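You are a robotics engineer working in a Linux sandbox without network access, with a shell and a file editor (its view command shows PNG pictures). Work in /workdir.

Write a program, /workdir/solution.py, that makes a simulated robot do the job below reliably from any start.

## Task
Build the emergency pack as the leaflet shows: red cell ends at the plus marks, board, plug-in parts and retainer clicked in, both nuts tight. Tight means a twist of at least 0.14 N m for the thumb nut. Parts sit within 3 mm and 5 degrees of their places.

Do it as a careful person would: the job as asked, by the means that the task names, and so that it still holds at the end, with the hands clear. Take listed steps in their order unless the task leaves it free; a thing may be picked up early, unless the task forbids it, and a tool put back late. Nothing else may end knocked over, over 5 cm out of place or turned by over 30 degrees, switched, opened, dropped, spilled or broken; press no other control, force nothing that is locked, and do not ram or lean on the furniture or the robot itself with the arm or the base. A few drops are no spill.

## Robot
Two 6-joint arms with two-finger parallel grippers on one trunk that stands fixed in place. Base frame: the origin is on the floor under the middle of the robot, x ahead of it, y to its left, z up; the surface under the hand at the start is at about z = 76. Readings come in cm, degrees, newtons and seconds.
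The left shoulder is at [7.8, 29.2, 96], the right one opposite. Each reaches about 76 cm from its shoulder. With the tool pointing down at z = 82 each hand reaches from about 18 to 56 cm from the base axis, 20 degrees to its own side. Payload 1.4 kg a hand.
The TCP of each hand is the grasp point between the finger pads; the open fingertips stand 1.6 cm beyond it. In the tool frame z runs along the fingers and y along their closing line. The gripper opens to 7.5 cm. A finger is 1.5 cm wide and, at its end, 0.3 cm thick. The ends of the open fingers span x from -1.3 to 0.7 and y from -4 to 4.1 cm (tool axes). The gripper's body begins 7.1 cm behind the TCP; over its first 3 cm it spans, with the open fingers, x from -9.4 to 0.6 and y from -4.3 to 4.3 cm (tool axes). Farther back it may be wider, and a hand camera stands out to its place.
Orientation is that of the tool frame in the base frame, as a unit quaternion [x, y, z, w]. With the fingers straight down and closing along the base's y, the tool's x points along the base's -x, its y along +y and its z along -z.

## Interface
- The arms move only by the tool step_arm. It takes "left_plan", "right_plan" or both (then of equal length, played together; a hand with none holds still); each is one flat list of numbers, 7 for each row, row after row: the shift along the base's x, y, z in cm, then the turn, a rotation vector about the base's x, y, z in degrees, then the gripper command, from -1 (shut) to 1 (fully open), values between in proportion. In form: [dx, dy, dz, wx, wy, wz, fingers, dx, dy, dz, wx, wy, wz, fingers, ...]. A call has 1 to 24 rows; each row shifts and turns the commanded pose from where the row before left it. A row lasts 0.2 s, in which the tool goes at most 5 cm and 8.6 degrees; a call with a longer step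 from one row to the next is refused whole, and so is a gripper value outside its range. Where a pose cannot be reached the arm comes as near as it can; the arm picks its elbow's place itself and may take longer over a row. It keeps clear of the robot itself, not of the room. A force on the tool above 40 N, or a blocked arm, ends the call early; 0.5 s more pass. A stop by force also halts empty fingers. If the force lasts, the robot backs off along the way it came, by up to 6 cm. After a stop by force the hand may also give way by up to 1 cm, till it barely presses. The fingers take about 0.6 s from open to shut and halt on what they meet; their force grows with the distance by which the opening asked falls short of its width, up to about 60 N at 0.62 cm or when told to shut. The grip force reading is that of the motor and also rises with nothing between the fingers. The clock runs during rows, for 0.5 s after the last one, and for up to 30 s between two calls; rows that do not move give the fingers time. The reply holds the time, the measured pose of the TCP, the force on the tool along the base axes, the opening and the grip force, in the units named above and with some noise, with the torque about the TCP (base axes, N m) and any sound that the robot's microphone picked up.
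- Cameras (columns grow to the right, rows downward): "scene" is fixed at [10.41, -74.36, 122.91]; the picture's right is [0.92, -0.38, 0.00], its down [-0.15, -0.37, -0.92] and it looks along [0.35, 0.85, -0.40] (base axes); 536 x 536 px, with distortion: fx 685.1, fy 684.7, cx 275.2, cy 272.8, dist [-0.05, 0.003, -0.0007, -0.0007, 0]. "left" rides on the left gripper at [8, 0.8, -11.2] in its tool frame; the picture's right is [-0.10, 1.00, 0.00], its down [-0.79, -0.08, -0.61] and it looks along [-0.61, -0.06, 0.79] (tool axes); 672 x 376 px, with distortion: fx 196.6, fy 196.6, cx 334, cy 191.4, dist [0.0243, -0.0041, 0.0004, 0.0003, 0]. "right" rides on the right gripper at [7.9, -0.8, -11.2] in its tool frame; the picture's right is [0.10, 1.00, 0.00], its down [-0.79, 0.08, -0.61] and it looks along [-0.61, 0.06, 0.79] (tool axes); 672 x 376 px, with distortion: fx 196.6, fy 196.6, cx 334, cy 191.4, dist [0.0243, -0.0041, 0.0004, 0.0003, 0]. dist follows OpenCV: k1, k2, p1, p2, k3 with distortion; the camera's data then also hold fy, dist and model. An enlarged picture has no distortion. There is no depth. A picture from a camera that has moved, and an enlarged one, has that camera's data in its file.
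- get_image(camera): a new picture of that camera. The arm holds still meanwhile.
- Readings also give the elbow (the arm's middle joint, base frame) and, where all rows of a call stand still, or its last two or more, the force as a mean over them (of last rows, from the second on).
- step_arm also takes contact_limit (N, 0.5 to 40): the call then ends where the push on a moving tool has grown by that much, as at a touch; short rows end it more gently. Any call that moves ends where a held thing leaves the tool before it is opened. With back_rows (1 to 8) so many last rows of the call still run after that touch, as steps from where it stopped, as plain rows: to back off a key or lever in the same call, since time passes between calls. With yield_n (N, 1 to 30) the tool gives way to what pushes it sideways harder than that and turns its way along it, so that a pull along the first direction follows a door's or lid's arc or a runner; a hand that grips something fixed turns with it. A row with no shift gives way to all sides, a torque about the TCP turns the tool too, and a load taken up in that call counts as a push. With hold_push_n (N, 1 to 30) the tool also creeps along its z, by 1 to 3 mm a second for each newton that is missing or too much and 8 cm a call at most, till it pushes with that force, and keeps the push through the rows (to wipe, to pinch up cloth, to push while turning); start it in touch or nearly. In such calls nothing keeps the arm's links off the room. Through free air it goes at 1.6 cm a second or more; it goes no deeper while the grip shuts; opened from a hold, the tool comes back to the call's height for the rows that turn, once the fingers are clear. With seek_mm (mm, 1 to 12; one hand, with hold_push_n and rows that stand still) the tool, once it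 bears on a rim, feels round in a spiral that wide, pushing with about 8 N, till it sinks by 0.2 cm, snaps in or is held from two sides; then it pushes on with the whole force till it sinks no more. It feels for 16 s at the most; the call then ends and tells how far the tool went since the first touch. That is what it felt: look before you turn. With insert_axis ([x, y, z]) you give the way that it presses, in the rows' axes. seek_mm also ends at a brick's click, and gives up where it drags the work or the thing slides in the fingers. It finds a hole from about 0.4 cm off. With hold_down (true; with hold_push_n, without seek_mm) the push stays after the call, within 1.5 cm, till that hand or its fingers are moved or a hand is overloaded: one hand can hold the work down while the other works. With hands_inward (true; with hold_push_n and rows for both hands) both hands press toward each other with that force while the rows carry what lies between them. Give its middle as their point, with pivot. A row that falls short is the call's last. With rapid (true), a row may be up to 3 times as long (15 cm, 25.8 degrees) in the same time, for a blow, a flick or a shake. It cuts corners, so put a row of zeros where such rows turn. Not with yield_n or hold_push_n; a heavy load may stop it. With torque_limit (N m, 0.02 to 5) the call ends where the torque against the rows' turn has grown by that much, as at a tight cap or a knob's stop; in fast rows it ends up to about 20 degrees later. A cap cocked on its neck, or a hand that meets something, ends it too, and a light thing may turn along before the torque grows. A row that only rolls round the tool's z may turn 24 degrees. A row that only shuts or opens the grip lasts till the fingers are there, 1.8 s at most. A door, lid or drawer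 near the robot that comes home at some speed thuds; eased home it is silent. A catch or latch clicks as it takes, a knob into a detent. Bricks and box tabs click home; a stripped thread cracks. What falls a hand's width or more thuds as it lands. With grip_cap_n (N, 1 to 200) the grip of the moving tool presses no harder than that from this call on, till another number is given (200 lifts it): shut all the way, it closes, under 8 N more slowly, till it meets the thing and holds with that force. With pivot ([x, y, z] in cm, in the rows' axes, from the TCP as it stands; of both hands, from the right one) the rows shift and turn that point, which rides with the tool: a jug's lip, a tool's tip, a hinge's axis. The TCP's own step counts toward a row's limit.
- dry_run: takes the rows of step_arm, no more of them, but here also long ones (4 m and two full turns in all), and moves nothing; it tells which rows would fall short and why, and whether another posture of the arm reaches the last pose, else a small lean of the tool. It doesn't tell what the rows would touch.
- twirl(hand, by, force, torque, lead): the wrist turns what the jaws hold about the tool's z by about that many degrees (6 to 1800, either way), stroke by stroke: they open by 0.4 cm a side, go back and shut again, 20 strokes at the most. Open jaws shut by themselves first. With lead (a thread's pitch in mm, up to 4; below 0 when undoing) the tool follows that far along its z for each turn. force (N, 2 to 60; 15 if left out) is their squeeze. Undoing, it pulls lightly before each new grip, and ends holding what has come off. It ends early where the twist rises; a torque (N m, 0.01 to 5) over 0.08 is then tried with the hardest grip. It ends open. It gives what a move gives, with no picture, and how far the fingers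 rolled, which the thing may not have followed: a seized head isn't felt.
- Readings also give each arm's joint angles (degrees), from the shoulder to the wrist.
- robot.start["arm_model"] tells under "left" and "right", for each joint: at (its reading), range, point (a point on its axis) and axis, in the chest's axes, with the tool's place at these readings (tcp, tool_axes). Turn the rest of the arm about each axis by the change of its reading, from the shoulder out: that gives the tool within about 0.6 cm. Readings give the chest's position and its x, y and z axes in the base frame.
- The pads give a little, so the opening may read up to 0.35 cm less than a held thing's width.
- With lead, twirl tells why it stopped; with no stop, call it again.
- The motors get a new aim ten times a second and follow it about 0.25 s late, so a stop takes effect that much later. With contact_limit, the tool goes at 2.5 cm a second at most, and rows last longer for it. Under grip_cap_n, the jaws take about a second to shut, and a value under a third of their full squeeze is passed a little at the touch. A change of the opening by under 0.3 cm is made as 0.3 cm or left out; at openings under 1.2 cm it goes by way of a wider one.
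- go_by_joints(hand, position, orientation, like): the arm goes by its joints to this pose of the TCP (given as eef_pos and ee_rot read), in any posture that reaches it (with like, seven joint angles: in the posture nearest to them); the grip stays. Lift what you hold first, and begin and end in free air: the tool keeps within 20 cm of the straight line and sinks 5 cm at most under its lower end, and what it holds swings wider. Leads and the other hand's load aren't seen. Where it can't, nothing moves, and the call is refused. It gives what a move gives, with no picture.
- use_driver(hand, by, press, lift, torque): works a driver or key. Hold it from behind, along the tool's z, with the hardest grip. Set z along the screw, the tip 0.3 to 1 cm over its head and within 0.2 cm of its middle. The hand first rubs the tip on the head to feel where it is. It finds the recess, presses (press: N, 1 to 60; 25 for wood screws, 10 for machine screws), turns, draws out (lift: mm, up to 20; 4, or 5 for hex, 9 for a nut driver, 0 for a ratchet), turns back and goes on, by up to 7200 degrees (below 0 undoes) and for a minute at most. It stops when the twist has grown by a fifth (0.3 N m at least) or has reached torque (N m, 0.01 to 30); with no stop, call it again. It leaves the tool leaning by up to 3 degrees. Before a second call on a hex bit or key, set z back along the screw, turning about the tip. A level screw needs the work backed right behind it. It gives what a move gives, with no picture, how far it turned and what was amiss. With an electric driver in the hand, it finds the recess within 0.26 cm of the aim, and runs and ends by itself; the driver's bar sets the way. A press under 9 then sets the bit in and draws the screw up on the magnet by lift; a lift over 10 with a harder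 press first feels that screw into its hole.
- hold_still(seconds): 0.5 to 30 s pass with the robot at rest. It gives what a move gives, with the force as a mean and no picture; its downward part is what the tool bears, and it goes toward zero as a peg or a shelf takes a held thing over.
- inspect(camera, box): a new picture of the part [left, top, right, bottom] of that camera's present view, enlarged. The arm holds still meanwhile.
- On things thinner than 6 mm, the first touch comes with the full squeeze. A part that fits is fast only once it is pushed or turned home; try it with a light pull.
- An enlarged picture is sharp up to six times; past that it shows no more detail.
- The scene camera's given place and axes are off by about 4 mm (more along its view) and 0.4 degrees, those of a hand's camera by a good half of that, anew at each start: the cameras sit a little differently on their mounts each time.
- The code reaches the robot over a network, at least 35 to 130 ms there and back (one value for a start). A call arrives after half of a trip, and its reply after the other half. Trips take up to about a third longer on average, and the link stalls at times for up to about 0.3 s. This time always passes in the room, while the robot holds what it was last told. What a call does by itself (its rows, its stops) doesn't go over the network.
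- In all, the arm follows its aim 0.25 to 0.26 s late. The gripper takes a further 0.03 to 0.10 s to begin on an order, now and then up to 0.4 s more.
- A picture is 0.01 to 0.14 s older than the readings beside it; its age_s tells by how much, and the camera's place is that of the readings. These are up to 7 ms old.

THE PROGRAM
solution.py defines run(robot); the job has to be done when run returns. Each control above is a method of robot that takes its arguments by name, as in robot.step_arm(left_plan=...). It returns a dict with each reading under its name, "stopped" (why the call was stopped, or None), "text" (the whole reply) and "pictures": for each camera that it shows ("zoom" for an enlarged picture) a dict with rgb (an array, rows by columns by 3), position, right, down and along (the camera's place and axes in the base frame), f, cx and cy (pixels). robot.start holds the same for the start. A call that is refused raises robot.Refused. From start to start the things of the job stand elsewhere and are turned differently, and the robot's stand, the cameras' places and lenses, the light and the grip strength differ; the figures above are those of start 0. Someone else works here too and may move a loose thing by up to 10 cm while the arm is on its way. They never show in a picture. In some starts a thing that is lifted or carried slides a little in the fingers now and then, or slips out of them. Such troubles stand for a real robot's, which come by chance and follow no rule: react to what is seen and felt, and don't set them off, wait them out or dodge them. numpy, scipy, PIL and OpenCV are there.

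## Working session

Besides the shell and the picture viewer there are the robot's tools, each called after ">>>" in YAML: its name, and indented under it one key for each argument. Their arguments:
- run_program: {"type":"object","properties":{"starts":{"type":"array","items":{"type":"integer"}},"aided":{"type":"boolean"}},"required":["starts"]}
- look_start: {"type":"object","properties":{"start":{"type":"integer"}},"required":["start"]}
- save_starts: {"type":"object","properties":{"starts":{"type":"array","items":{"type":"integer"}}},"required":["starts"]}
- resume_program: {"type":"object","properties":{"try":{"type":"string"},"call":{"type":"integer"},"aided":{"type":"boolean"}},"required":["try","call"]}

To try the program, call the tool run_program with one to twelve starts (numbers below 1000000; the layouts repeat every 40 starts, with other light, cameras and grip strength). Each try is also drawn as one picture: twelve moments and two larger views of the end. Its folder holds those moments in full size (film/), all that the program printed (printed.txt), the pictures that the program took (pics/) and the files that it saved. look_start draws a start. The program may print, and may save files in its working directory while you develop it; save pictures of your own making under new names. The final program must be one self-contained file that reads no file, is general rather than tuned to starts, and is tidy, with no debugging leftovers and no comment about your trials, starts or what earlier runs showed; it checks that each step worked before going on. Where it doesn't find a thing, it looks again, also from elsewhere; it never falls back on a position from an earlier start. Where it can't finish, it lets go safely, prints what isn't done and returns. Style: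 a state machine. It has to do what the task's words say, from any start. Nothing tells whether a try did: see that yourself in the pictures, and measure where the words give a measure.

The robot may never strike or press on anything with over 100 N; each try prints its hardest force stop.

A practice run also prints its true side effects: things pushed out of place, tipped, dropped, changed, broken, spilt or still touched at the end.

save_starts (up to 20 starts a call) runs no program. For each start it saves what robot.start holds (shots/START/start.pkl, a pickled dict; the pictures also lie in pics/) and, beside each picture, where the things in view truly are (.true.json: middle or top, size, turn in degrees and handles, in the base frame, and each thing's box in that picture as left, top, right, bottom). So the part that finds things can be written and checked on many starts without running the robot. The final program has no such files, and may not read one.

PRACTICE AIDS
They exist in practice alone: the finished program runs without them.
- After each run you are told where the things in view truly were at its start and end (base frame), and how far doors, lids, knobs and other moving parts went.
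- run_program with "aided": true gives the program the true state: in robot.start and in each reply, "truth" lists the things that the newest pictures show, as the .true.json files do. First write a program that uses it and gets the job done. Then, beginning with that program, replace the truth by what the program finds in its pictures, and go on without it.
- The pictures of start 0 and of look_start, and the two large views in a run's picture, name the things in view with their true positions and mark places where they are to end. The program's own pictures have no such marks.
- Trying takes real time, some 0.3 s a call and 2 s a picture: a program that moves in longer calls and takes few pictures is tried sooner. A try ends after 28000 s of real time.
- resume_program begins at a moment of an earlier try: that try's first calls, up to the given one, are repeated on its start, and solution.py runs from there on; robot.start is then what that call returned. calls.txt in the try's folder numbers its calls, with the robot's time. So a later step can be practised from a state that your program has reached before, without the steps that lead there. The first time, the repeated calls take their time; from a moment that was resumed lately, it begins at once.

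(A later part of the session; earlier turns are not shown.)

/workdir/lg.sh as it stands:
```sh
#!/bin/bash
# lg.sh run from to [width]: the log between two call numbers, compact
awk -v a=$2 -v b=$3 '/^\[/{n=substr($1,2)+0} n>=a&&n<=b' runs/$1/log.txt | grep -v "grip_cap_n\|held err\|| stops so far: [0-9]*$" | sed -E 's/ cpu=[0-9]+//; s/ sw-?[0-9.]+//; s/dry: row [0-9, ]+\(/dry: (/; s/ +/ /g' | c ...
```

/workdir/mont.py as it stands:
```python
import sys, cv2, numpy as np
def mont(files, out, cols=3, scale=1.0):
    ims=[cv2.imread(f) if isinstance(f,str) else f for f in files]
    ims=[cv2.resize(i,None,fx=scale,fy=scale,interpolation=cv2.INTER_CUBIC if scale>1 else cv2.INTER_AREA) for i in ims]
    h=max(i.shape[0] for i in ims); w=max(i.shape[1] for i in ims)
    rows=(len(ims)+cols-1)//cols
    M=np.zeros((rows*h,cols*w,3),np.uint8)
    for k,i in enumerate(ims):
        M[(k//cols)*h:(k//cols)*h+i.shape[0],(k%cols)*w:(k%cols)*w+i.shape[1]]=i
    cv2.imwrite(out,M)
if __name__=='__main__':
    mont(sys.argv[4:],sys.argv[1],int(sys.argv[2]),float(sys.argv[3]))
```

```bash
cd /workdir && cat src/i_colours.py
```

```text
# ----------------------------------------------------------------- colours

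def table_colour(views):
    """The usual colour of the table in one camera's pictures."""
    points = grid(np.arange(34, 60.0), np.arange(-36, 36.0), [TABLE_Z])
    found = []
    for view in views:
        seen = apply(inv(view.camera), points)
        shown = (seen[:, 2] > 1) & view.within(view.pixels(seen)) & ~view.screened(seen)
        found.append(view.colours(view.pixels(seen))[shown])
    return np.median(np.vstack(found), 0)


def ramp(values, low, high):
    return np.clip((values - low) / (high - low), 0, 1)


# Hue, its tolerance, and the least saturation.
HUES = {"green": (95, 22, 0.3), "red": (-25, 7, 0.6), "brown": (-10, 4.5, 0.4), "orange": (1, 6, 0.6),
        "gold": (18, 7, 0.5), "blue": (186, 20, 0.4)}


def likeness(view, colour, scale):
    """How well each pixel fits a colour, from 0 to 1; `scale` is in pixels to the centimetre."""
    light, warmth, green = view.tints()
    saturation = np.hypot(warmth, 1.15 * green)
    if colour in HUES:
        hue, tolerance, least = HUES[colour]
        off = np.abs(wrap(np.degrees(np.arctan2(1.15 * green, warmth)) - hue))
        return ramp(saturation, 0.4 * least, least) * ramp(off, 1.7 * tolerance, tolerance)
    if colour == "white":
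        white = ramp(light + 2 * warmth, 0.2, 0.45) * ramp(saturation, 0.5, 0.35) * ramp(warmth, 0.02, 0.08)
        return np.maximum(white, ramp(view.smooth.min(2), 205, 225))
    tone = light + 2 * warmth if colour == "grey" else light
    small = cv2.resize(tone, None, fx=2 / scale, fy=2 / scale, interpolation=cv2.INTER_AREA)
    around = cv2.medianBlur(np.clip(128 + 100 * small, 0, 255).astype(np.uint8), 13 if colour == "grey" else 25)
    tone = tone - (cv2.resize(around, tone.shape[::-1]).astype(np.float32) - 128) / 100
    return (ramp(tone, 0.08, 0.25) if colour == "grey" else ramp(tone, -0.25, -0.55)) * ramp(saturation, 0.35, 0.2)


def top_view(views, z, floor=None):
    """The plane at height z as if seen from far above: each spot has the median of its colours in the views.

    `floor` gives, for some points, the heights of what takes the table's place there.
    """
    picture = {"rgb": np.zeros((340, 540, 3), np.uint8), "f": 8000.0, "cx": 270.0, "cy": 170.0}
    camera = pose([52, 0, z + 2000], np.column_stack([-Y, -X, -Z]))
    points = View(picture, camera).on_plane(grid(range(340), range(540))[:, ::-1], z).astype(np.float32)
    if floor is not None:
        points[:, 2] += floor(points) - TABLE_Z
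    layers = np.full((len(views), 340, 540, 3), 255, np.uint8)
    counts = np.zeros((340, 540), int)
    grey = np.full(3, 110.0)
    for layer, view in zip(layers, views):
        seen = apply(inv(view.camera).astype(np.float32), points).reshape(340, 540, 3)
        pixels = view.pixels(seen).astype(np.float32)
        shown = (cv2.remap(view.clear(), pixels, None, cv2.INTER_NEAREST) > 0) & (seen[..., 2] > 1)
        shown &= view.camera[2, 3] - z > 0.4 * np.linalg.norm(seen, axis=2)
        colours = (cv2.remap(view.rgb, pixels, None, cv2.INTER_LINEAR)[shown] + 8.0) * (grey + 8) / (view.table + 8) - 8
        layer[shown] = np.clip(colours, 0, 254)
        counts += shown
    layers.sort(axis=0, kind="stable")
    middle = sum(np.take_along_axis(layers, k[None, :, :, None], 0)[0] / 2
                 for k in (np.maximum(counts - 1, 0) // 2, np.minimum(counts // 2, len(views) - 1)))
    picture["rgb"] = np.where(counts[..., None] > 0, middle, grey).astype(np.uint8)
    top = View(picture, camera)
    top.table = grey
    return top


def best_matches(top, values, boxes, headings):
    """Scores and poses at which weighted boxes (x0, x1, y0, y1, weight) gather the most of a top view's values."""
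    values = cv2.resize(np.float32(values), None, fx=0.5, fy=0.5, interpolation=cv2.INTER_AREA)
    half = math.ceil(2 * max(np.hypot(max(np.abs(box[:2])), max(np.abs(box[2:4]))) for box in boxes))
    scores = []
    for angle in headings:
        kernel = np.zeros((2 * half + 1,) * 2, np.float32)
        for *sides, weight in boxes:
            mask = np.zeros_like(kernel)
            fill(mask, half - 2 * (rectangle(*sides, 0) @ rz(angle).T)[:, 1::-1], 1)
            kernel += weight * mask / mask.sum()
        scores.append(cv2.filter2D(values, -1, kernel, borderType=cv2.BORDER_CONSTANT))
    best, angles = np.max(scores, 0), np.array(headings)[np.argmax(scores, 0)]
    while True:
        _, score, _, pixel = cv2.minMaxLoc(best)
        yield score, pose([*top.on_plane(2 * np.array(pixel) + 0.5, TABLE_Z)[:2], TABLE_Z], rz(angles[pixel[::-1]]))
        cv2.circle(best, pixel, 6, -1, -1)


def find_leaflet(top):
    """The middle of the leaflet's foot, with x pointing away from the reader; None if it doesn't show."""
    boxes = [(0, 2.5, -21, 21, 0.5), (0, 9, -20, 20, 0.5), (-2.5, 0, -21, 21, -0.6),
             (0, 2, 21, 25, -0.2), (0, 2, -25, -21, -0.2)]
    score, T = next(best_matches(top, likeness(top, "white", 4), boxes, np.arange(-60, 61, 1.5)))
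    return T if score > 0.45 else None


def white_outlines(view):
    light, warmth, green = view.tints()
    glaring = view.smooth.min(2) > 218
    for white in ((light > 0.1) & (warmth > 0.05) & (light + warmth > 0.3), light + warmth > 0.42):
        white = cv2.morphologyEx(np.uint8(white | glaring | (green > 0.1)), cv2.MORPH_CLOSE, np.ones((3, 3), np.uint8))
        yield from cv2.findContours(white, cv2.RETR_EXTERNAL, cv2.CHAIN_APPROX_SIMPLE)[0]


def white_bars(view):
    """The case and the cover, as far as a picture shows them whole: names and rough poses."""
    _, warmth, green = view.tints()
    for outline in white_outlines(view):
        if cv2.contourArea(outline) < 600 or not view.within(outline[:, 0], 1).all():
            continue
        rim = view.on_plane(outline[:, 0], TABLE_Z + 1.3)[:, :2]
        middle, (length, width), angle = cv2.minAreaRect(rim.astype(np.float32))
        if length < width:
            length, width, angle = width, length, angle + 90
        if not (23 < length < 36 and 4.5 < width < 12):
            continue
        inside = cv2.fillConvexPoly(np.zeros(green.shape, np.uint8), cv2.convexHull(outline), 1) > 0
        for name, marked, least in (("cover", green > 0.1, 0.04), ("case", (warmth > 0.3) & (green < -0.08), 0.003)):
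            if (marked & inside).sum() > least * inside.sum():
                mark = np.median(view.on_plane(np.argwhere(marked & inside)[:, ::-1], TABLE_Z + 1.3), 0)
                ahead = (mark[:2] - middle) @ rz(angle)[:2, 0] > 0
                yield name, pose([*middle, TABLE_Z], rz(angle + 180 * ahead))
                break


def first_edge(top, start, outward, span, reach):
    """How far from a line, going outward, a top view shows the first long straight edge; None if there is none."""
    along = np.cross(Z, outward)
    steps, offsets = np.arange(0, reach, 0.25), np.linspace(*sorted(span @ along), 150)
    strength = np.zeros(len(steps))
    for slope in np.arange(-0.03, 0.031, 0.005):
        depth = start + steps[:, None] + slope * (offsets - offsets.mean())
        points = depth[..., None] * outward + offsets[:, None] * along + TABLE_Z * Z
        inner, outer = (np.log(top.colours(top.project(points + k * outward)) + 8) for k in (-0.4, 0.4))
        strength = np.maximum(strength, np.percentile(np.abs(inner - outer).max(2), 35, axis=1))
    edges = np.flatnonzero(strength > 0.035)
    return steps[edges[0]] if len(edges) else None


def find_table(top, inside):
    """Two corners of the table's top, as far as its edges show round some points that lie on it."""
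    corners = np.array([inside.min(0) - 15 * Y, inside.max(0) + 15 * Y]) * [1, 1, 0]
    for row, outward, limit in ((0, -X, -TRUNK_X), (0, -Y, 66), (1, Y, 66), (1, X, 90)):
        start = corners[row] @ outward
        way = first_edge(top, start + 1, outward, corners, limit - start - 1) if limit > start + 2 else None
        corners[row] += outward * (max(limit - start, 0) if way is None else way)
    return corners


def paints(name):
    """The coloured patches of a kind of thing, the foremost last: a colour, and the corners of a solid or a face."""
    solids = [corners for corners, _ in SHAPES[name].solids]
    if name == "cell":
        return list(zip(("green", "red"), solids))
    if name == "board":
        frames = [(PART_COLOURS[part], rectangle(x - 0.86, x + 0.86, -half_y - 0.72, half_y + 0.72, 0.2))
                  for part, (x, _, half_y) in PLUGS.items() if part != "lamp"]
        return [("green", solids[0])] + frames + [("gold", solids[2])]
    if name == "cover":
        return [("white", solids[0]), ("green", rectangle(*LABEL_ENDS, 0.67, 2.3, 2.6))]
    if name == "case":
        return [("white", corners) for corners in solids[:5]]
    return [(PART_COLOURS[name], corners) for corners in solids if name in PART_COLOURS]


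PART_COLOURS = {"selector": "blue", "fuse": "brown", "mains": "orange", "lamp": "grey", "button": "gold",
                "nut": "gold", "retainer": "black"}
PAINTS = {name: paints(name) for name in SHAPES}


class Silhouette:
    """Compares the coloured patches of a kind of thing, at trial poses, with a picture."""

    def __init__(self, view, kind, place):
        self.view, self.kind = view, kind
        scale = view.scale(place)
        self.shrink = min(1.0, 25 / math.sqrt(kind.radius) / scale)
        self.scale = scale * self.shrink
        self.colours = list(dict.fromkeys(colour for colour, _ in PAINTS[kind.name]))
        self.maps = [cv2.resize((2 * likeness(view, colour, scale) - 1) * view.clear(), None, fx=self.shrink,
                                fy=self.shrink, interpolation=cv2.INTER_AREA) for colour in self.colours]

    def match(self, T, reach=0.0):
        """The area that agrees less that which doesn't, the whole area, and the pose slid by up to `reach`."""
        patches = [(self.view.project(apply(T, corners)) + 0.5) * self.shrink - 0.5
                   for _, corners in PAINTS[self.kind.name]]
        low, high = np.floor(np.vstack(patches).min(0)), np.ceil(np.vstack(patches).max(0))
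        size, slide = np.minimum(high - low + 1, 600).astype(int), int(reach * self.scale)
        labels = np.zeros(size[::-1], np.uint8)
        for (colour, _), pixels in zip(PAINTS[self.kind.name], patches):
            fill(labels, pixels - low, 1 + self.colours.index(colour))
        move = np.column_stack([np.eye(2), slide - low])
        total = sum(cv2.matchTemplate(cv2.warpAffine(values, move, tuple(map(int, size + 2 * slide))),
                                      np.float32(labels == k + 1), cv2.TM_CCORR) for k, values in enumerate(self.maps))
        _, best, _, step = cv2.minMaxLoc(total)
        middle = apply(T, self.kind.centre)
        there = self.view.on_plane(self.view.project(middle) + (np.array(step) - slide) / self.shrink, middle[2])
        area = self.scale ** -2
        return best * area, max(np.count_nonzero(labels), 1) * area, shifted(T, there - middle) if slide else T


class Guess:
    """A pose that a thing may have, and how well the pictures so far bear it out."""

    def __init__(self, kind, T, spread):
        self.kind, self.pose, self.spread = kind, T, spread
        self.silhouettes, self.supports, self.agreed, self.areas = [], [], [], []

    def refine(self, silhouette, reach):
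        """Fit it to one more picture."""
        spread = self.spread + spread_about(self.pose, apply(self.pose, self.kind.centre), 0.1, 0.5)
        fit = find_shape(self.kind.shape, self.pose, silhouette.view, spread, reach)
        self.pose, self.spread = fit.pose, np.linalg.inv(fit.information)
        agreed, area, _ = silhouette.match(fit.pose) if silhouette.colours else (1.0, 1.0, None)
        self.silhouettes.append(silhouette)
        self.supports.append(fit.support - 0.3 * (self.kind.name == "nut" and wrong_way_up(fit.pose, silhouette.view)))
        self.agreed.append(agreed)
        self.areas.append(area)
        return self

    def tipped(self):
        """Guesses that begin tipped from this one, as a thing is when it leans on another."""
        middle, guesses = apply(self.pose, self.kind.centre), []
        for way, angle in grid(range(0, 360, 45), (16, 32) if self.kind.radius < SMALL else (8,)):
            T = pose(middle, rot(angle * rz(way) @ X)) @ pose(-middle) @ self.pose
            guesses.append(Guess(self.kind, T, spread_about(T, middle, 0.5, 10.0)))
            for silhouette in self.silhouettes:
                guesses[-1].refine(silhouette, 0.5)
        return guesses

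    def merit(self, area=0.0):
        """Up to 1; `area` is how much of the thing's colour there is to explain."""
        agreement = sum(self.agreed) / max(sum(self.areas), area)
        lacking = max((-0.15 if self.kind.name == "lamp" else 0.25) - agreement, 0)
        return np.mean(self.supports) + (0.1 * (agreement - 0.5) - 0.4 * lacking) * (self.kind.radius < SMALL)


def first_guesses(view, kind, place, floor, reach=2.0):
    """The poses in which a thing of this kind near `place` would look most like the picture."""
    silhouette = Silhouette(view, kind, place)
    poses = []
    for lie in kind.lies:
        upright = lie[2, 2] ** 2 > 0.5
        span = 1 if upright and kind.name == "nut" else 360 / len(kind.turns) if upright else 360
        poses += [kind.lying(rz(a) @ lie, place, floor) for a in np.arange(0, span, min(12, 40 / kind.radius))]
    rankings = [search_edges(kind.shape, poses, view, reach, 5, len(poses))]
    if silhouette.colours:
        rankings.append(sorted(((score, T) for score, _, T in (silhouette.match(T, reach) for T in poses)),
                               key=lambda item: -item[0]))
    chosen = []
    for ranked in rankings:
        best = []
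        for _, T in ranked:
            if len(best) < 2 + len(kind.lies) and all(kind.turn_between(T, other) > 17 for other in best):
                best.append(T)
        chosen += best
    lean = 1.0 if kind.name in FIXTURES else 12.0
    rise = 0.04 * lean * (1 if floor == TABLE_Z else 2)
    return [Guess(kind, T, spread_about(T, apply(T, kind.centre), [1, 1, rise], [lean, lean, 12]))
            .refine(silhouette, 0.3) for T in chosen]


def ranked_guesses(guesses):
    area = max(sum(guess.agreed) for guess in guesses)
    return sorted(((guess.merit(area), guess) for guess in guesses), key=lambda item: -item[0])


def likely_places(tops, kind, allowed):
    """Where the top views show the colour of this kind of thing, the likeliest place first."""
    if kind.radius > SMALL:
        if kind.name in FIXTURES:
            light, warmth, green = tops[0].tints()
            coloured = np.uint8((np.hypot(warmth, green) > 0.15) | (green > 0.03))
            values = np.where(cv2.dilate(coloured, np.ones((3, 3))), 0.3, np.clip(-35 * green - light, 0, 1))
        else:
            values = likeness(tops[kind.name != "board"], PAINTS[kind.name][0][0], 4)
            values = cv2.morphologyEx(np.float32(values), cv2.MORPH_CLOSE, np.ones((9, 9)))
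        (x, y, _), edge = kind.corners.max(0), 1.5
        inner = x * y / ((x + edge) * (y + edge) - x * y)
        boxes = [(-x, x, -y, y, 1 + inner), (-x - edge, x + edge, -y - edge, y + edge, -1 - inner)]
        matches = best_matches(tops[0], values * (allowed > 0), boxes, range(0, 180, 5))
        return [T[:3, 3] for score, T in itertools.islice(matches, 4) if score > 0.1]
    colour, blur = PAINTS[kind.name][0][0], 1.2 * kind.radius
    maps = [np.float32(likeness(top, colour, 4)) * (allowed > 0) for top in tops]
    maps = np.array([cv2.GaussianBlur(m, (0, 0), blur) - cv2.GaussianBlur(m, (0, 0), 3 * blur) for m in maps])
    values, places = maps.max(0) * (allowed if colour == "grey" else np.float32(allowed > 0)), []
    while len(places) < 7:
        _, best, _, pixel = cv2.minMaxLoc(values)
        if best < 0.04:
            break
        top = tops[maps[:, pixel[1], pixel[0]].argmax()]
        places.append(top.on_plane(pixel, top.camera[2, 3] - 2000))
        cv2.circle(values, pixel, int(4 * kind.radius + 3), 0, -1)
    return places
```

```bash
cd /workdir && python3 mont.py tmp/m.jpg 3 0.8 runs/034_start91/dbg/0{09,10,11,12}_*.jpg runs/034_start91/dbg/{108,112}_*.jpg; sed -n 88,104p src/c_models.py; cat hooks.py | head -70
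```

```text
    shape.round_from = 0.0
    return shape.outline(circle(0, 0, 0.26, 1.3, 12))


def cell_shape():
    """A cell lies along its y, with the red end and its nub at +y."""
    along_z = Shape().cylinder(0, 0, CELL_RADIUS, -2.5, 1.19).cylinder(0, 0, CELL_RADIUS, 1.19, 2.38)
    along_z.cylinder(0, 0, 0.25, 2.38, 2.52, edges=False)
    return Shape().add(along_z, pose(rotation=rx(-90)))


def rest_shape():
    shape = Shape().block(0, 0, 6.5, 3.2, 0, 0.4)
    for x in (-4, 0, 4):
        add_clips(shape, x, 0.4, 0.8)
    return shape

@wrap_method(Job,'calibrate')
def _(f,self):
    out=f(self); C=self.worker.calibration
    log('  misses',np.sort(list(C.solve().values())).round(0))
    for a in self.worker.arms: log('  ',a.side,a.kinematics.errors)
    for k,T in C.marks.items(): log('  ',k,round(heading(T[:,0]),1),vs_truth(k,apply(T,KINDS[k].centre)))
    L=self.bench.leaflet; log('   leaflet',round(heading(L[:,0])-90,1),vs_truth('leaflet',apply(L,[9.65,0,13.3])))
    return out
LAST={}
@wrap_method(Guess,'refine')
def _(f,self,sil,*a):
    out=f(self,sil,*a); self.view=sil.view; return out
_rg=sol.ranked_guesses
def _ranked(guesses):
    R=_rg(guesses); g=R[0][1]
    if LAST.get('v') is not g.view:
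        LAST['v']=g.view; n=draw(g.view,[(g.kind.shape,g.pose)],g.kind.name)
        log(f'    view {n}',' | '.join(f'{h.kind.name[:4]} {m:.2f} s{h.supports[-1]:.2f} a{h.agreed[-1]/h.areas[-1]:.2f} d{h.kind.turn_between(h.pose,g.pose):.0f}' for m,h in R[:4]))
    return R
sol.ranked_guesses=_ranked
@wrap_method(Worker,'examine')
def _(f,self,place,things):
    log('  examine',place,[t.name for t in things]); t=f(self,place,things)
    if t: log('  found',t.name,t.middle,'up',t.pose[2,:3],'yaw x/y',round(heading(t.pose[:,0])),round(heading(t.pose[:,1])),vs_truth(t.name,t.middle))
    return t
_fs=sol.find_shape
def _find(shape,T,view,spread,reach):
    fit=_fs(shape,T,view,spread,reach); LAST['fit']=(shape,T,fit); LAST['view']=view; LAST.get('all',[]).append(fit); return fit
sol.find_shape=_find
def fitlog(tag,view,frame=np.eye(4)):
    shape,T,fit=LAST['fit']; n=draw(view,[(shape,fit.pose)],tag); c=shape.corners().mean(0); R=frame[:3,:3]
    log(f'    {n} {tag} s{fit.support:.2f} moved',R.T@(apply(fit.pose,c)-apply(T,c)),(R.T@gap(T,fit.pose)[1]).round(1))
@wrap_method(Fitter,'measure')
def _(f,self,arm,view,thing,*a,**k):
    try: return f(self,arm,view,thing,*a,**k)
    finally: fitlog(thing.name,view)
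@wrap_method(Fitter,'measure_load')
def _(f,self,arm,view,*a,**k):
    th=arm.load; before=th.in_hand; LAST['all']=[]
    try: return f(self,arm,view,*a,**k)
    finally:
        tool=view.camera@inv(arm.kinematics.mount); A=LAST.pop('all'); fit=next((x for x in A if np.allclose(x.pose,tool@th.in_hand)),A[0])
        LAST['fit']=(LAST['fit'][0],tool@before,fit); fitlog('held_'+th.name,view,arm.pose)
        if len(A)>1: log('      wide',np.array([x.support for x in A]))
        if ROBOT[0] and ROBOT[0].truth: log('      held',vs_truth(th.name,apply(tool@th.in_hand,th.kind.centre)))
@wrap_method(Fitter,'find_in_seat')
def _(f,self,arm,thing):
    out=f(self,arm,thing); fitlog('seat_'+thing.name,LAST['view']); truth_rel(self.bench,thing); return out
def truth_rel(b,th):
    r=ROBOT[0]
    if not r.truth: return
    c=r.truth['case'][0]; C=pose([c['centre'][0],c['centre'][1],76],rz(c['yaw'])); want=apply(inv(b.case.pose)@th.home,th.kind.centre)
    L=[(apply(inv(C),t['centre']),t) for t in r.truth[th.kind.name]]; p,t=min(L,key=lambda x:np.linalg.norm(x[0]-want))
    log('   truth in case',th.name,p,'want',want,'yaw',t['yaw']-c['yaw'],'tilt',t['tilt'],'case',c['centre'],c['yaw'])
def tilt(T): return round(angle_between(T[:3,2],-Z)),round(heading(T[:3,1]))
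@wrap_method(Fitter,'pick')
def _(f,self,arm,th,grasp,width):
    tool=th.kind.squared(th.pose)@grasp; log('  pick',arm.side,th.name,th.middle,f'width {width:.2f} lean/y',tilt(tool),'q',inverse(arm.side,tool).round())
    out=f(self,arm,th,grasp,width); log('   ->',out,'opening',arm.opening); return out
@wrap_method(Fitter,'hover')
def _(f,self,arm,tool,*a):
    if arm.load: log('  hover',arm.side,tool[:3,3],'lean/y',tilt(tool),'q',inverse(arm.side,tool).round())
    return f(self,arm,tool,*a)
TRACE=[None]
@wrap_method(Arm,'shift')
def _(f,self,by):
    c=self.clicks; f(self,by)
    if TRACE[0] is not None: TRACE[0].append((self.pose[2,3],self.force[2],self.clicks-c))
def traced(tag,z0,f,arm,*a,**k):
    TRACE[0]=[]; f0=arm.force[2]
```

View /workdir/tmp/m.jpg

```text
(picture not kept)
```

```bash
cd /workdir && sed -n 95,305p src/d_vision.py
```

```text
def visible_edges(shape, T, view, spacing=6.0, most=900):
    """Points on the edges of a shape at pose T that the view shows, about `spacing` pixels apart."""
    M = inv(view.camera) @ T
    eye = inv(M)[:3, 3]
    distance = np.linalg.norm(shape.corners() - eye, axis=1)
    index, fraction = shape.samples(eye, spacing * 0.5 * (distance.min() + distance.mean()) / view.f)
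    points = shape.points(index, fraction)[0]
    seen = apply(M, points)
    keep = np.flatnonzero((seen[:, 2] > 1) & view.within(view.pixels(seen)))
    keep = keep[::1 + len(keep) // (2 * most)]
    keep = keep[~shape.hides(points[keep], eye)]
    keep = keep[~view.screened(seen[keep])]
    return index[keep], fraction[keep]


def distinct(pixels, normals, ranks, spacing):
    """Which edge points have no stronger edge running so close that the two blur into one."""
    first, second = cKDTree(pixels).query_pairs(0.6 * spacing + EDGE_BLUR, output_type="ndarray").T
    apart = pixels[second] - pixels[first]
    across = np.abs((apart * normals[first]).sum(1))
    merged = (np.abs((normals[first] * normals[second]).sum(1)) > 0.9) & (across < EDGE_BLUR)
    merged &= np.linalg.norm(apart, axis=1) ** 2 - across ** 2 < (0.6 * spacing) ** 2
    keep = np.ones(len(pixels), bool)
    keep[first[merged & (ranks[first] < ranks[second] - 0.1)]] = False
    keep[second[merged & (ranks[second] < ranks[first] - 0.1)]] = False
    return keep


def edge_points(shape, T, view, spacing=6.0, most=900):
    """The distinct edge points of a shape, with their pixels and normals in the view."""
    index, fraction = visible_edges(shape, T, view, spacing, most)
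    points, directions = shape.points(index, fraction)
    eye = apply(inv(T), view.camera[:3, 3])
    points = points + shape.insets(index, eye)
    pixels, normals = edge_pixels(points, directions, T, view)
    keep = distinct(pixels, normals, shape.ranks(index, eye), spacing)
    return points[keep], pixels[keep], normals[keep]


def edge_pixels(points, directions, T, view):
    """Pixels of edge points, and the normals of their edges in the picture."""
    M = inv(view.camera) @ T
    pixels = view.pixels(apply(M, points))
    along = view.pixels(apply(M, points + 0.01 * directions)) - pixels
    along /= np.linalg.norm(along, axis=1)[:, None] + 1e-9
    return pixels, np.column_stack([-along[:, 1], along[:, 0]])


def edge_candidates(view, pixels, normals, reach):
    """Offsets along the normals at which the picture has an edge, and their weights."""
    steps = np.arange(-reach - 2, reach + 3, dtype=float)
    tangents = np.column_stack([normals[:, 1], -normals[:, 0]])
    line = pixels[:, None] + steps[None, :, None] * normals[:, None]
    rows = [view.colours(line + k * tangents[:, None]) for k in (-1.5, 0, 1.5)]
    profile = sum(rows) / 3
    across = np.sqrt(((profile[:, 2:] - profile[:, :-2]) ** 2).mean(2)) / 2
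    lengthwise = np.sqrt(((rows[2] - rows[0])[:, 1:-1] ** 2).mean(2)) / 3
    before, here, after = across[:, :-2], across[:, 1:-1], across[:, 2:]
    peak = (here >= before) & (here > after) & (lengthwise[:, 1:-1] < 0.6 * here)
    offsets = steps[2:-2] + 0.5 * (before - after) / np.minimum(before - 2 * here + after, -1e-6) * peak
    strength = here / (profile[:, 2:-2].mean(2) + 25.0)
    return offsets, peak * strength ** 2 / (strength ** 2 + EDGE_CONTRAST ** 2)


def nudge(T, step):
    """A pose moved by a shift and a turn in its own axes."""
    return T @ pose(step[:3], rot(step[3:]))


class Fit:
    """A pose found in pictures, the share of the edges that agree, and its information matrix."""

    def __init__(self, T, support=0.0, information=None):
        self.pose, self.support, self.information = T, support, information


def fit_edges(shape, T, views, spread, reaches=(8, 4, 3), prior=None):
    """Refine a pose till the shape's edges lie on those of the views.

    `spread` tells how far, along and about its own axes, it may lie from `prior`. The shape may swell a little.
    """
    prior = T if prior is None else prior
    stiffness = np.eye(7) / SIZE_DOUBT ** 2
    stiffness[:6, :6] = np.diag(1.0 / np.square(spread)) if np.ndim(spread) == 1 else np.linalg.inv(spread)
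    result, swell = Fit(T, information=stiffness[:6, :6]), 0.0
    low, high = shape.corners().min(0), shape.corners().max(0)
    for reach in reaches:
        found = []
        for view in views:
            points, pixels, normals = edge_points(shape, T, view)
            if len(points) >= 6:
                found.append((view, points, pixels, normals) + edge_candidates(view, pixels, normals, reach))
        if not found:
            return result
        for width in (0.6 * reach, 0.45 * reach, 0.33 * reach, 0.25 * reach):
            width = max(width, 0.8)
            off = inv(prior) @ T
            H, g = stiffness.copy(), -stiffness @ np.concatenate([off[:3, 3], rotvec(off), [swell]])
            agree, crossing = [], []
            for view, points, pixels, normals, offsets, weights in found:
                M, outward = inv(view.camera) @ T, (2 * points - low - high) / (high - low).max()
                seen = apply(M, points + swell * outward)
                errors = offsets - ((view.pixels(seen) - pixels) * normals).sum(1)[:, None]
                merit = weights / (1 + (errors / width) ** 2) ** 2
                best = np.arange(len(points)), merit.argmax(1)
                error, weight = errors[best], merit[best]
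                pull = np.column_stack([normals, -(normals * seen[:, :2]).sum(1) / seen[:, 2]])
                pull = (pull * view.f / seen[:, 2:]) @ M[:3, :3]
                J = np.column_stack([pull, np.radians(np.cross(points, pull)), (pull * outward).sum(1)])
                J[points[:, 2] >= shape.round_from, 5] = 0
                weight = weight * min(0.5, 60.0 / len(points))
                H += J.T @ (J * weight[:, None])
                g += J.T @ (weight * error)
                agree.append(weights[best] * np.exp(-0.5 * (error / 1.5) ** 2))
                crossing.append(pull[:, 0] ** 2 / (pull ** 2).sum(1))
            step = np.linalg.solve(H, g)
            T, swell = nudge(T, step[:6]), swell + step[6]
        agree, crossing = np.concatenate(agree), np.concatenate(crossing)
        lengthwise = (agree @ crossing + 0.5) / (crossing.sum() + 0.5) if high[0] - low[0] > LONG else 1.0
        result = Fit(T, min(agree.mean(), lengthwise + 0.1), H[:6, :6] - np.outer(H[6, :6], H[6, :6]) / H[6, 6])
    return result


def search_edges(shape, poses, view, reach, slack=3.0, keep=3, axes=(X, Y)):
    """The best of the given poses, with their scores; each is tried with shifts of up to `reach` along two axes."""
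    maps = view.slopes(round(slack))
    ranked = []
    for T in poses:
        points, pixels, normals = edge_points(shape, T, view, 8.0, 200)
        if len(points) < 6:
            continue
        bins = np.round(np.arctan2(normals[:, 1], normals[:, 0]) * 8 / math.pi).astype(int) % 8
        placed = apply(T, points)
        first, second = (view.project(placed + 0.1 * axis) * 10 - pixels * 10 for axis in axes)
        step = max(0.9 * slack / np.median(np.maximum(np.hypot(*first.T), np.hypot(*second.T))), reach / 30)
        line = np.arange(-math.ceil(reach / step), math.ceil(reach / step) + 1) * step
        shifts = grid(line, line)
        shifts = shifts[np.hypot(*shifts.T) <= reach + step / 2]
        at = pixels + shifts[:, :1, None] * first + shifts[:, 1:, None] * second
        u, v = (np.clip(at[..., k] + 0.5, 0, view.size[k] - 1).astype(np.int32) for k in (0, 1))
        scores = maps[bins, v, u].mean(1)
        best = scores.argmax()
        ranked.append((float(scores[best]), shifted(T, shifts[best] @ np.array(axes))))
    ranked.sort(key=lambda item: -item[0])
    return ranked[:keep]


def across_sight(view, point):
    """Two axes square to the line of sight to a point."""
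    sight = unit(point - view.camera[:3, 3])
    first = unit(np.cross(view.camera[:3, 1], sight))
    return first, np.cross(sight, first)


def find_shape(shape, T, view, spread, reach):
    """The best fit of a shape to a picture, within about `reach` of pose T."""
    axes = across_sight(view, apply(T, shape.corners().mean(0)))
    slack = max(3.0, reach * view.scale(T[:3, 3]) / 12)
    starts = [T] + [start for _, start in search_edges(shape, [T], view, reach, slack, 1, axes)]
    fits = [fit_edges(shape, start, [view], spread, (int(3 * slack), int(2 * slack), 4, 3), T) for start in starts]
    return max(fits, key=lambda fit: fit.support)


def find_large_shape(shape, T, view, spread, reach=1.5):
    """The best fit of a large shape that lies flat: searched for repeatedly, as its many edges lead a fit astray."""
    best = fit_edges(shape, T, [view], spread, (4, 4, 3))
    for again in (False, True, True):
        start = best.pose if again else T
        middle = view.on_plane(view.centre, start[2, 3] + 1)
        turned = [pose(middle, rz(angle)) @ pose(-middle) @ start for angle in (0, -0.8, 0.8, -1.6, 1.6)]
        fits = [fit_edges(shape, found, [view], spread, (6, 4, 4, 3), T)
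                for _, found in search_edges(shape, turned, view, 0.6 if again else reach, keep=2)]
        before, best = best, max([best] + fits, key=lambda fit: fit.support)
        if again and best.support < before.support + 0.02:
            break
    return best


def find_spin(shape, T, view):
    """The pose of a round thing with a square foot, spun as far as the view shows the foot's edges."""
    along = unit(np.diff(view.project(apply(T, [0 * Z, Z])), axis=0)[0])

    def score(spin):
        points, pixels, normals = edge_points(shape, T @ pose(rotation=rz(spin)), view, 1.5, 3000)
        foot = points[:, 2] < shape.round_from
        if foot.sum() < 3:
            return 0.0
        offsets, weights = edge_candidates(view, pixels[foot], normals[foot], 4)
        errors = offsets - np.linspace(-2, 2, 9)[:, None, None] * (normals[foot] @ along)[:, None]
        return ((weights * np.exp(-0.5 * (errors / 0.7) ** 2)).max(2) - 0.4).sum(1).max()

    spins = np.arange(-45, 45, 1.5)
    scores = ndimage.gaussian_filter1d([score(spin) for spin in spins], 1.0, mode="wrap")
    return T @ pose(rotation=rz(spins[scores.argmax()] * (scores.max() > 3.5)))


def wrong_way_up(T, view):
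    """Whether a slanting view shows a nut's collar on top though this pose has it below, or the other way round."""
    if abs(T[2, 2]) < 0.8 or abs(unit(T[:3, 3] - view.camera[:3, 3]) @ T[:3, 2]) > 0.96:
        return False
    face = T @ (pose(1.3 * Z) if T[2, 2] > 0 else pose(0.36 * Z, rx(180)))
    return (fit_edges(COLLAR, face, [view], [0.04] * 3 + [1.0] * 3, (4, 3)).support > 0.4) == (T[2, 2] > 0)


def spread_about(T, centre, shifts, turns, axes=np.eye(3)):
    """Covariance, in the own axes of pose T, of shifts along given axes and turns about them at `centre`."""
    R = T[:3, :3]
    J = np.zeros((6, 6))
    J[:3, :3] = J[3:, 3:] = R.T @ axes
    J[:3, 3:] = R.T @ np.radians(np.cross(axes.T, T[:3, 3] - centre)).T
    return J @ np.diag(np.square(np.append(shifts * np.ones(3), turns * np.ones(3)))) @ J.T
```

```bash
cd /workdir && ./lg.sh 034_start43 395 660 150 | head -70
```

```text
[408] t=508 CARRY selector
 hover left [30.01 40.34 77.82] lean/y (2, 0) q [ -15. 15. 139. 26. 88. -105.]
[412] t=518 SET_DOWN selector
 49 held_selector s0.85 moved [0.01 0. 0.17] [ 0.2 -0.2 -0.2]
 descend 1.04:0 0.76:-0 0.63:5 0.53:15 0.59:6 0.62:0
[423] t=528 CHOOSE selector
[423] t=528 PICK selector
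 pick left selector [29.93 40.04 76.6 ] width 1.40 lean/y (40, 180) q [-47. 50. 102. 59. 64. 36.]
 50 selector s0.84 moved [ 0.08 -0.05 0. ] [0.5 0.1 0.1]
 descend 0.90:-1 0.37:0 0.21:4 0.18:8 0.27:1
 51 held_selector s0.89 moved [ 0.05 -0.01 -0.01] [0.4 1.3 0. ]
 -> True opening 1.3
[441] t=549 CARRY selector
 hover left [30.01 38.59 78.35] lean/y (51, -180) q [ 4. 20. 141. 24. 141. 96.]
 #443 step_arm {} F [2.7, -0.7, 0.5] g 34.3 M -0.05 o 0.0 z 88.03 | stopped in row 22 (left hand): the held thing left the tool; the commanded pose is
 TROUBLE the left arm was stopped in row 22 (left hand): the held thing left the tool; the commanded pose is now the measured one
[443] t=555 RECOVER selector
 #444 hold_still {} F [1.3, 0.2, 0.1] g 0.0 M -0.02 o 2.81 z 95.91 | | heard: thud, thud, thud
[445] t=558 CHOOSE selector
[445] t=558 LOCATE selector
 examine [29.7 38.68 77. ] ['selector']
 view 52 sele -0.61 s0.04 a-1.00 d0 | sele -0.61 s0.04 a-1.00 d93 | sele -0.62 s0.03 a-1.00 d91 | sele -0.62 s0.03 a-1.00 d113
[462] t=583 LOCATE selector
 dry: (row 10: joint 4 at its end (1 is at the shoulder); short by 1.4 cm and 7.0 degrees; no clear posture reaches the last pose from here; it d
 dry: (row 16: joint 4 at its end (1 is at the shoulder); short by 3.3 cm and 8.0 degrees; no clear posture reaches the last pose from here; 
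 dry: (row 17: joint 4 at its end (1 is at the shoulder); short by 0.5 cm and 6.0 degrees; no clear posture reaches the last pose from here; 
 examine [29.7 38.68 77. ] ['selector']
 view 53 sele -0.58 s0.07 a-1.00 d0 | sele -0.58 s0.07 a-1.00 d179 | sele -0.59 s0.06 a-1.00 d92 | sele -0.59 s0.06 a-1.00 d177
[544] t=654 LOCATE selector
 examine [29.7 38.68 77. ] ['selector']
 view 54 sele -0.60 s0.05 a-1.00 d0 | sele -0.60 s0.05 a-1.00 d107 | sele -0.60 s0.05 a-1.00 d125 | sele -0.61 s0.04 a-1.00 d74
 examine [36.38 5.12 76.6 ] ['selector']
 view 55 sele 0.65 s0.76 a0.10 d0 | sele 0.44 s0.64 a-0.10 d88 | sele 0.41 s0.60 a-0.08 d85 | sele 0.39 s0.48 a0.11 d90
 view 56 sele 0.74 s0.87 a0.20 d0
 found selector [37.11 5.14 77.8 ] up [0. 0. 1.] yaw x/y 95 -175 err [ 47.31 -46.26 77.1 ] (true yaw -129.0 tilt 90)
[632] t=734 LOCATE selector
[632] t=734 CHOOSE selector
[632] t=734 PICK selector
 pick left selector [37.11 5.14 77.8 ] width 1.40 lean/y (0, 5) q [ 43. 45. 86. 50. 90. -42.]
 57 selector s0.72 moved [ 0.02 0.04 -0.01] [ 0.6 -0.2 1.1]
 descend 1.00:0 0.53:0 -0.02:-0
 TROUBLE the fingers did not close on the selector
[642] t=746 RECOVER selector
[645] t=750 CHOOSE selector
[645] t=750 LOCATE selector
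 examine [37.13 5.17 77.79] ['selector']
 view 58 sele 0.70 s0.75 a0.19 d0 | sele 0.68 s0.68 a0.44 d7 | sele 0.64 s0.65 a0.41 d119 | sele 0.55 s0.59 a0.21 d87
 view 59 sele 0.60 s0.49 a0.35 d0 | sele 0.52 s0.40 a0.12 d7 | sele 0.46 s0.42 a0.33 d179 | sele 0.43 s0.35 a0.24 d86
 found selector [37.04 5.09 77.8 ] up [0.14 0. 0.99] yaw x/y 95 -175 err [ 47.24 -46.31 77.1 ] (true yaw -129.0 tilt 90)
[656] t=768 LOCATE selector
[656] t=768 CHOOSE selector
[656] t=768 PICK selector
 pick right selector [37.04 5.09 77.8 ] width 1.40 lean/y (8, -175) q [ 50. 54. 67. 53. 84. -45.]
 60 selector s0.82 moved [ 0.19 -0.52 -0.31] [-4.3 0.3 0.2]
 descend 0.98:-1 0.46:0 -0.01:-0
 TROUBLE the fingers did not close on the selector
```

```bash
cd /workdir && ./lg.sh 034_start48 900 1079 150 | head -50; echo; ./lg.sh 034_start14 500 603 150 | head -40
```

```text
[912] t=1078 CHECK lamp
 97 board s0.84 moved [-0.01 -0.03 -0.13] [-0.2 0.4 0.1]
 98 seat_lamp s0.85 moved [-0. -0. 0.03] [-0.9 0.1 -0.1]
 truth in case lamp [ 8.4 -0.05 1.9 ] want [ 8.4 -0. 1.9] yaw -1.0 tilt 0 case [34.8, 8.0, 78.5] -89.0
[914] t=1079 CHOOSE lamp
[914] t=1079 PICK button
 pick left button [73.05 28.06 76.55] width 3.40 lean/y (45, 92) q [ 2. 75. 40. 20. 93. 3.]
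 spin -0.0 up -0.01 yaw 60.3
 99 button s0.79 moved [-0.23 -0.07 -0.35] [0.6 0.1 0.4]
 descend 1.20:0 0.82:1 0.09:-1 -0.11:-0
 TROUBLE the fingers did not close on the button
[928] t=1098 RECOVER button
[931] t=1102 CHOOSE button
[931] t=1102 LOCATE button
 examine [72.81 27.99 76.21] ['button']
 view 100 butt 0.85 s0.81 a0.89 d0 | butt 0.54 s0.52 a0.75 d3 | butt 0.45 s0.44 a0.62 d176 | butt 0.38 s0.37 a0.53 d174
 view 101 butt 0.87 s0.85 a0.94 d0
 found button [73.86 29.27 76.55] up [0.98 0.19 0. ] yaw x/y -17 163 err [-0.44 -0.73 -0.05] (true yaw -16.0 tilt 90)
[939] t=1111 LOCATE button
[939] t=1111 CHOOSE button
[939] t=1111 PICK button
 pick left button [73.86 29.27 76.55] width 3.40 lean/y (50, 73) q [ -2. 74. 44. 13. 76. -12.]
 spin -0.0 up -0.00 yaw -17.6
 102 button s0.78 moved [-0.07 0.03 -0.29] [ 0.3 -0. 0.4]
 descend 1.06:1 0.56:1 0.05:1
 TROUBLE the fingers did not close on the button
[953] t=1126 RECOVER button
[956] t=1130 CHOOSE button
[956] t=1130 LOCATE button
 examine [73.79 29.3 76.26] ['button']
 view 103 butt 0.82 s0.79 a0.86 d0 | butt 0.69 s0.66 a0.79 d38 | butt 0.46 s0.45 a0.66 d178 | butt 0.44 s0.42 a0.71 d175
 view 104 butt 0.85 s0.83 a0.91 d0 | butt 0.74 s0.76 a0.91 d38
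 found button [75.93 29.61 76.55] up [-0.78 -0.62 0. ] yaw x/y 152 -28 err [-0.27 -0.79 -0.05] (true yaw -27.0 tilt 90)
[964] t=1140 LOCATE button
[964] t=1140 CHOOSE button
[964] t=1140 DRAG button
 spin -6.0 up -0.00 yaw 152.0
 105 button s0.75 moved [-0.38 0.07 -0.46] [ 0.1 0. -0.4]
 descend 0.41:-1 0.09:1 -0.04:-0
 TROUBLE there is no way to go on with the button
[980] t=1163 CHOOSE button
[980] t=1163 LOCATE button
 examine [67.56 29.67 76.09] ['button']
 view 106 butt -0.62 s0.03 a-1.00 d0 | butt -0.62 s0.03 a-1.00 d23 | butt -0.62 s0.03 a-1.00 d30 | butt -0.63 s0.02 a-1.00 d179
 examine [76.62 31.88 76.6 ] ['button']
 view 107 butt 0.90 s0.85 a0.93 d0 | butt 0.90 s0.85 a0.92 d1 | butt 0.54 s0.52 a0.74 d180 | butt 0.54 s0.51 a0.74 d180
 view 108 butt 0.89 s0.83 a0.92 d0 | butt 0.89 s0.83 a0.92 d0
 found button [76.6 31.64 76.55] up [-0.89 0.45 0. ] yaw x/y -31 -31 err [-0.3 -0.76 0.05] (true yaw -30.0 tilt 90)
[1004] t=1192 LOCATE button
[1004] t=1192 CHOOSE button

[520] t=658 CHECK selector
 57 board s0.83 moved [ 0.11 0.04 -0.12] [ 0.3 -0.1 0.1]
 58 seat_selector s0.95 moved [-0. 0. 0.04] [-0.6 0.4 -0.4]
 truth in case selector [0.81 0.04 1.9 ] want [0.8 0. 1.9] yaw 179.0 tilt 0 case [42.1, 4.0, 78.5] -100.0
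[522] t=659 CHOOSE selector
[522] t=659 DRAG fuse
 59 fuse s0.70 moved [-0.09 -0.04 -0.15] [-0.5 0.1 -0.1]
 descend 0.30:-0 -0.19:0
 TROUBLE there is no way to go on with the fuse
[535] t=682 CHOOSE fuse
[535] t=682 LOCATE fuse
 examine [68.17 37.96 76.36] ['fuse']
 view 60 fuse -0.61 s0.04 a-1.00 d0 | fuse -0.61 s0.04 a-1.00 d74 | fuse -0.61 s0.04 a-1.00 d94 | fuse -0.62 s0.03 a-1.00 d74
 examine [76.88 37.88 77.3 ] ['fuse']
 view 61 fuse 0.81 s0.80 a0.59 d0 | fuse 0.81 s0.80 a0.59 d0 | fuse 0.41 s0.43 a0.30 d178 | fuse 0.37 s0.38 a0.48 d177
 view 62 fuse 0.83 s0.82 a0.74 d0 | fuse 0.83 s0.83 a0.74 d0
 found fuse [77.26 37.87 76.5 ] up [1. 0. 0.] yaw x/y 80 171 err [-0.44 0.57 0. ] (true yaw 75.0 tilt 90)
[559] t=714 LOCATE fuse
[559] t=714 CHOOSE fuse
[559] t=714 DRAG fuse
 TROUBLE there is no way to go on with the fuse
[559] t=714 CHOOSE fuse
[559] t=714 LOCATE fuse
 examine [77.26 37.87 76.5 ] ['fuse']
 view 63 fuse 0.84 s0.81 a0.75 d0 | fuse 0.84 s0.81 a0.75 d0 | fuse 0.47 s0.46 a0.64 d178 | fuse 0.47 s0.45 a0.66 d178
 view 64 fuse 0.81 s0.77 a0.59 d0 | fuse 0.81 s0.77 a0.59 d0
 found fuse [77.35 37.84 76.5 ] up [-1. -0. 0.] yaw x/y -98 -9 err [-0.35 0.54 0. ] (true yaw 75.0 tilt 90)
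[567] t=726 LOCATE fuse
[567] t=726 CHOOSE fuse
[567] t=726 DRAG fuse
 TROUBLE there is no way to go on with the fuse
[567] t=726 CHOOSE fuse
[567] t=726 LOCATE fuse
 examine [77.35 37.84 76.5 ] ['fuse']
 view 65 fuse 0.79 s0.78 a0.60 d0 | fuse 0.78 s0.77 a0.60 d0 | fuse 0.40 s0.42 a0.31 d178 | fuse 0.40 s0.42 a0.30 d178
 view 66 fuse 0.83 s0.84 a0.77 d0 | fuse 0.83 s0.85 a0.77 d0
 found fuse [77.38 37.88 76.5 ] up [-1. 0. 0.] yaw x/y -98 -9 err [-0.32 0.58 0. ] (true yaw 75.0 tilt 90)
[575] t=738 LOCATE fuse
[575] t=738 CHOOSE fuse
[575] t=738 DRAG fuse
```

```bash
cd /workdir && python3 mont.py tmp/m.jpg 3 0.8 runs/034_start48/dbg/{099,102,105}_*.jpg runs/034_start14/dbg/{059,061}_*.jpg runs/034_start43/dbg/051_*.jpg; grep -n "^ *44[1-4]\b" runs/034_start43/calls.txt | cut -c1-300; sed -n 1,85p src/f_parts.py
```

```text
441:441 549.4 s step_arm
442:442 550.1 s dry_run
443:443 555.0 s step_arm
444:444 556.4 s hold_still


# ------------------------------------------------------------------- parts

def finger_points():
    """Points on the rims of both fingers: x, z, side, share of the spare opening, and thickness."""
    points = []
    for z in (1.6, 1.35, 1.1, 0.8, 0.5, 0.2, -0.2, -0.6, -1.1, -1.6, -2.2, -2.9, -3.6, -4.3, -5.0, -5.8):
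        back, front, _, outer = (np.interp(-z, -FINGER[:, 0], FINGER[:, k]) for k in range(1, 5))
        back = min(back, np.interp(-z, [-1.6, 5.8], [0.0, -9.5]))
        for x in np.linspace(back, front, 4 if z == 1.6 else 2):
            points += [(x, z, side, share, share * outer) for side in (-1, 1) for share in (0, 0.5, 1)]
    return np.array(points).T


FINGER_POINTS = finger_points()
PINCH = np.array([0.085, 0.0, 1.35])
LINE_OF_SIGHT = np.linspace([7.95, 0, -11.22], PINCH, 18)[:-3]
BODY_POINTS = np.vstack([grid([-9.4, 0.6], np.linspace(-4.3, 4.3, 6), [-7.1, -10.1, -14]),
                         grid(np.linspace(-7.9, -0.9, 5), [-4.3, 4.3], [-7.1]),
                         grid([-8.5, -0.5], [-4, 0, 4], [-18, -22]), grid([3, 5.5], [-1, 1], [-12]),
                         grid([-1.3, 1.3], [-2.1, 0, 2.1], [-2.2, 0.6]) @ ry(37.7) + [7.95, 0, -11.22]])


def place_fingers(widths, spare):
    """Finger points in the tool frame, as they sweep from `widths` to `spare` more on each side."""
    x, z, side, share, thickness = FINGER_POINTS
    y = side * (np.asarray(widths, float)[..., None] / 2 + share * spare + thickness)
    return np.stack(np.broadcast_arrays(x, y, z), -1)


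def carried(poses, points):
    """Points given in the frames of an array of poses."""
    return points @ poses[:, :3, :3].transpose(0, 2, 1) + poses[:, None, :3, 3]


class Kind:
    """What a sort of thing is like: how it can lie, its symmetry and where it can be pinched."""

    def __init__(self, name, rests, others=(), turns=(0,), spin=None, pinches=(), cues=None):
        self.name, self.shape = name, SHAPES[name]
        self.rests = list(rests)                      # rotations in which it may be put down
        self.lies = self.rests + list(others)         # and in which it may be found
        self.turns = [pose(rotation=rz(a)) for a in turns]
        self.spin = spin                              # of a round thing: its axis, and one across it
        self.pinches = pinches                        # point, closing axis, width, depths, cost
        self.cues = cues                              # x of its cross edges, where the hand's camera has to see one
        self.corners = self.shape.corners()
        low, high = self.corners.min(0), self.corners.max(0)
        self.centre, self.radius = (low + high) / 2, float(np.linalg.norm(high - low) / 2)
        self.reach = float(np.linalg.norm(self.corners[self.corners[:, 2] < 0.2, :2], axis=1).max())     # of its foot
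        self.hull = grid(*[np.linspace(a, b, 2 + int((b - a) / 1.5)) for a, b in zip(low, high)])
        self._grasps = None

    def shaped(self, shape):
        """This kind with another shape, as it has with parts fitted."""
        if shape is self.shape:
            return self
        kind = copy.copy(self)
        kind.shape, kind._grasps = shape, None
        return kind

    def lying(self, rotation, place, floor=TABLE_Z):
        """Its pose when it lies so turned, with its middle over `place`."""
        middle = rotation @ self.centre
        return pose([place[0] - middle[0], place[1] - middle[1], floor - (self.corners @ rotation[2]).min()], rotation)

    def turn_between(self, A, B):
        """The angle between two poses, leaving out turns that make no difference."""
        if self.name in ("cell", "nut"):
            return angle_between(A[:3, :3] @ self.spin[0], B[:3, :3] @ self.spin[0])
        return min(np.linalg.norm(gap(A, B @ turn)[1]) for turn in self.turns)

    def squared(self, T, across=None):
        """The pose of a round thing, spun till its cross axis is level or lies along `across`."""
        if self.spin is None:
            return T
        axis, cross = (T[:3, :3] @ v for v in self.spin)
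        if across is None and abs(axis[2]) > 0.8:
            return T
        wanted = np.cross(axis, Z) if across is None else across
        angle = math.degrees(math.atan2(np.cross(cross, wanted) @ axis, cross @ wanted))
        angle = angle if across is None else wrap(2 * angle) / 2
        return T @ pose(rotation=rot(self.spin[0] * angle))
```

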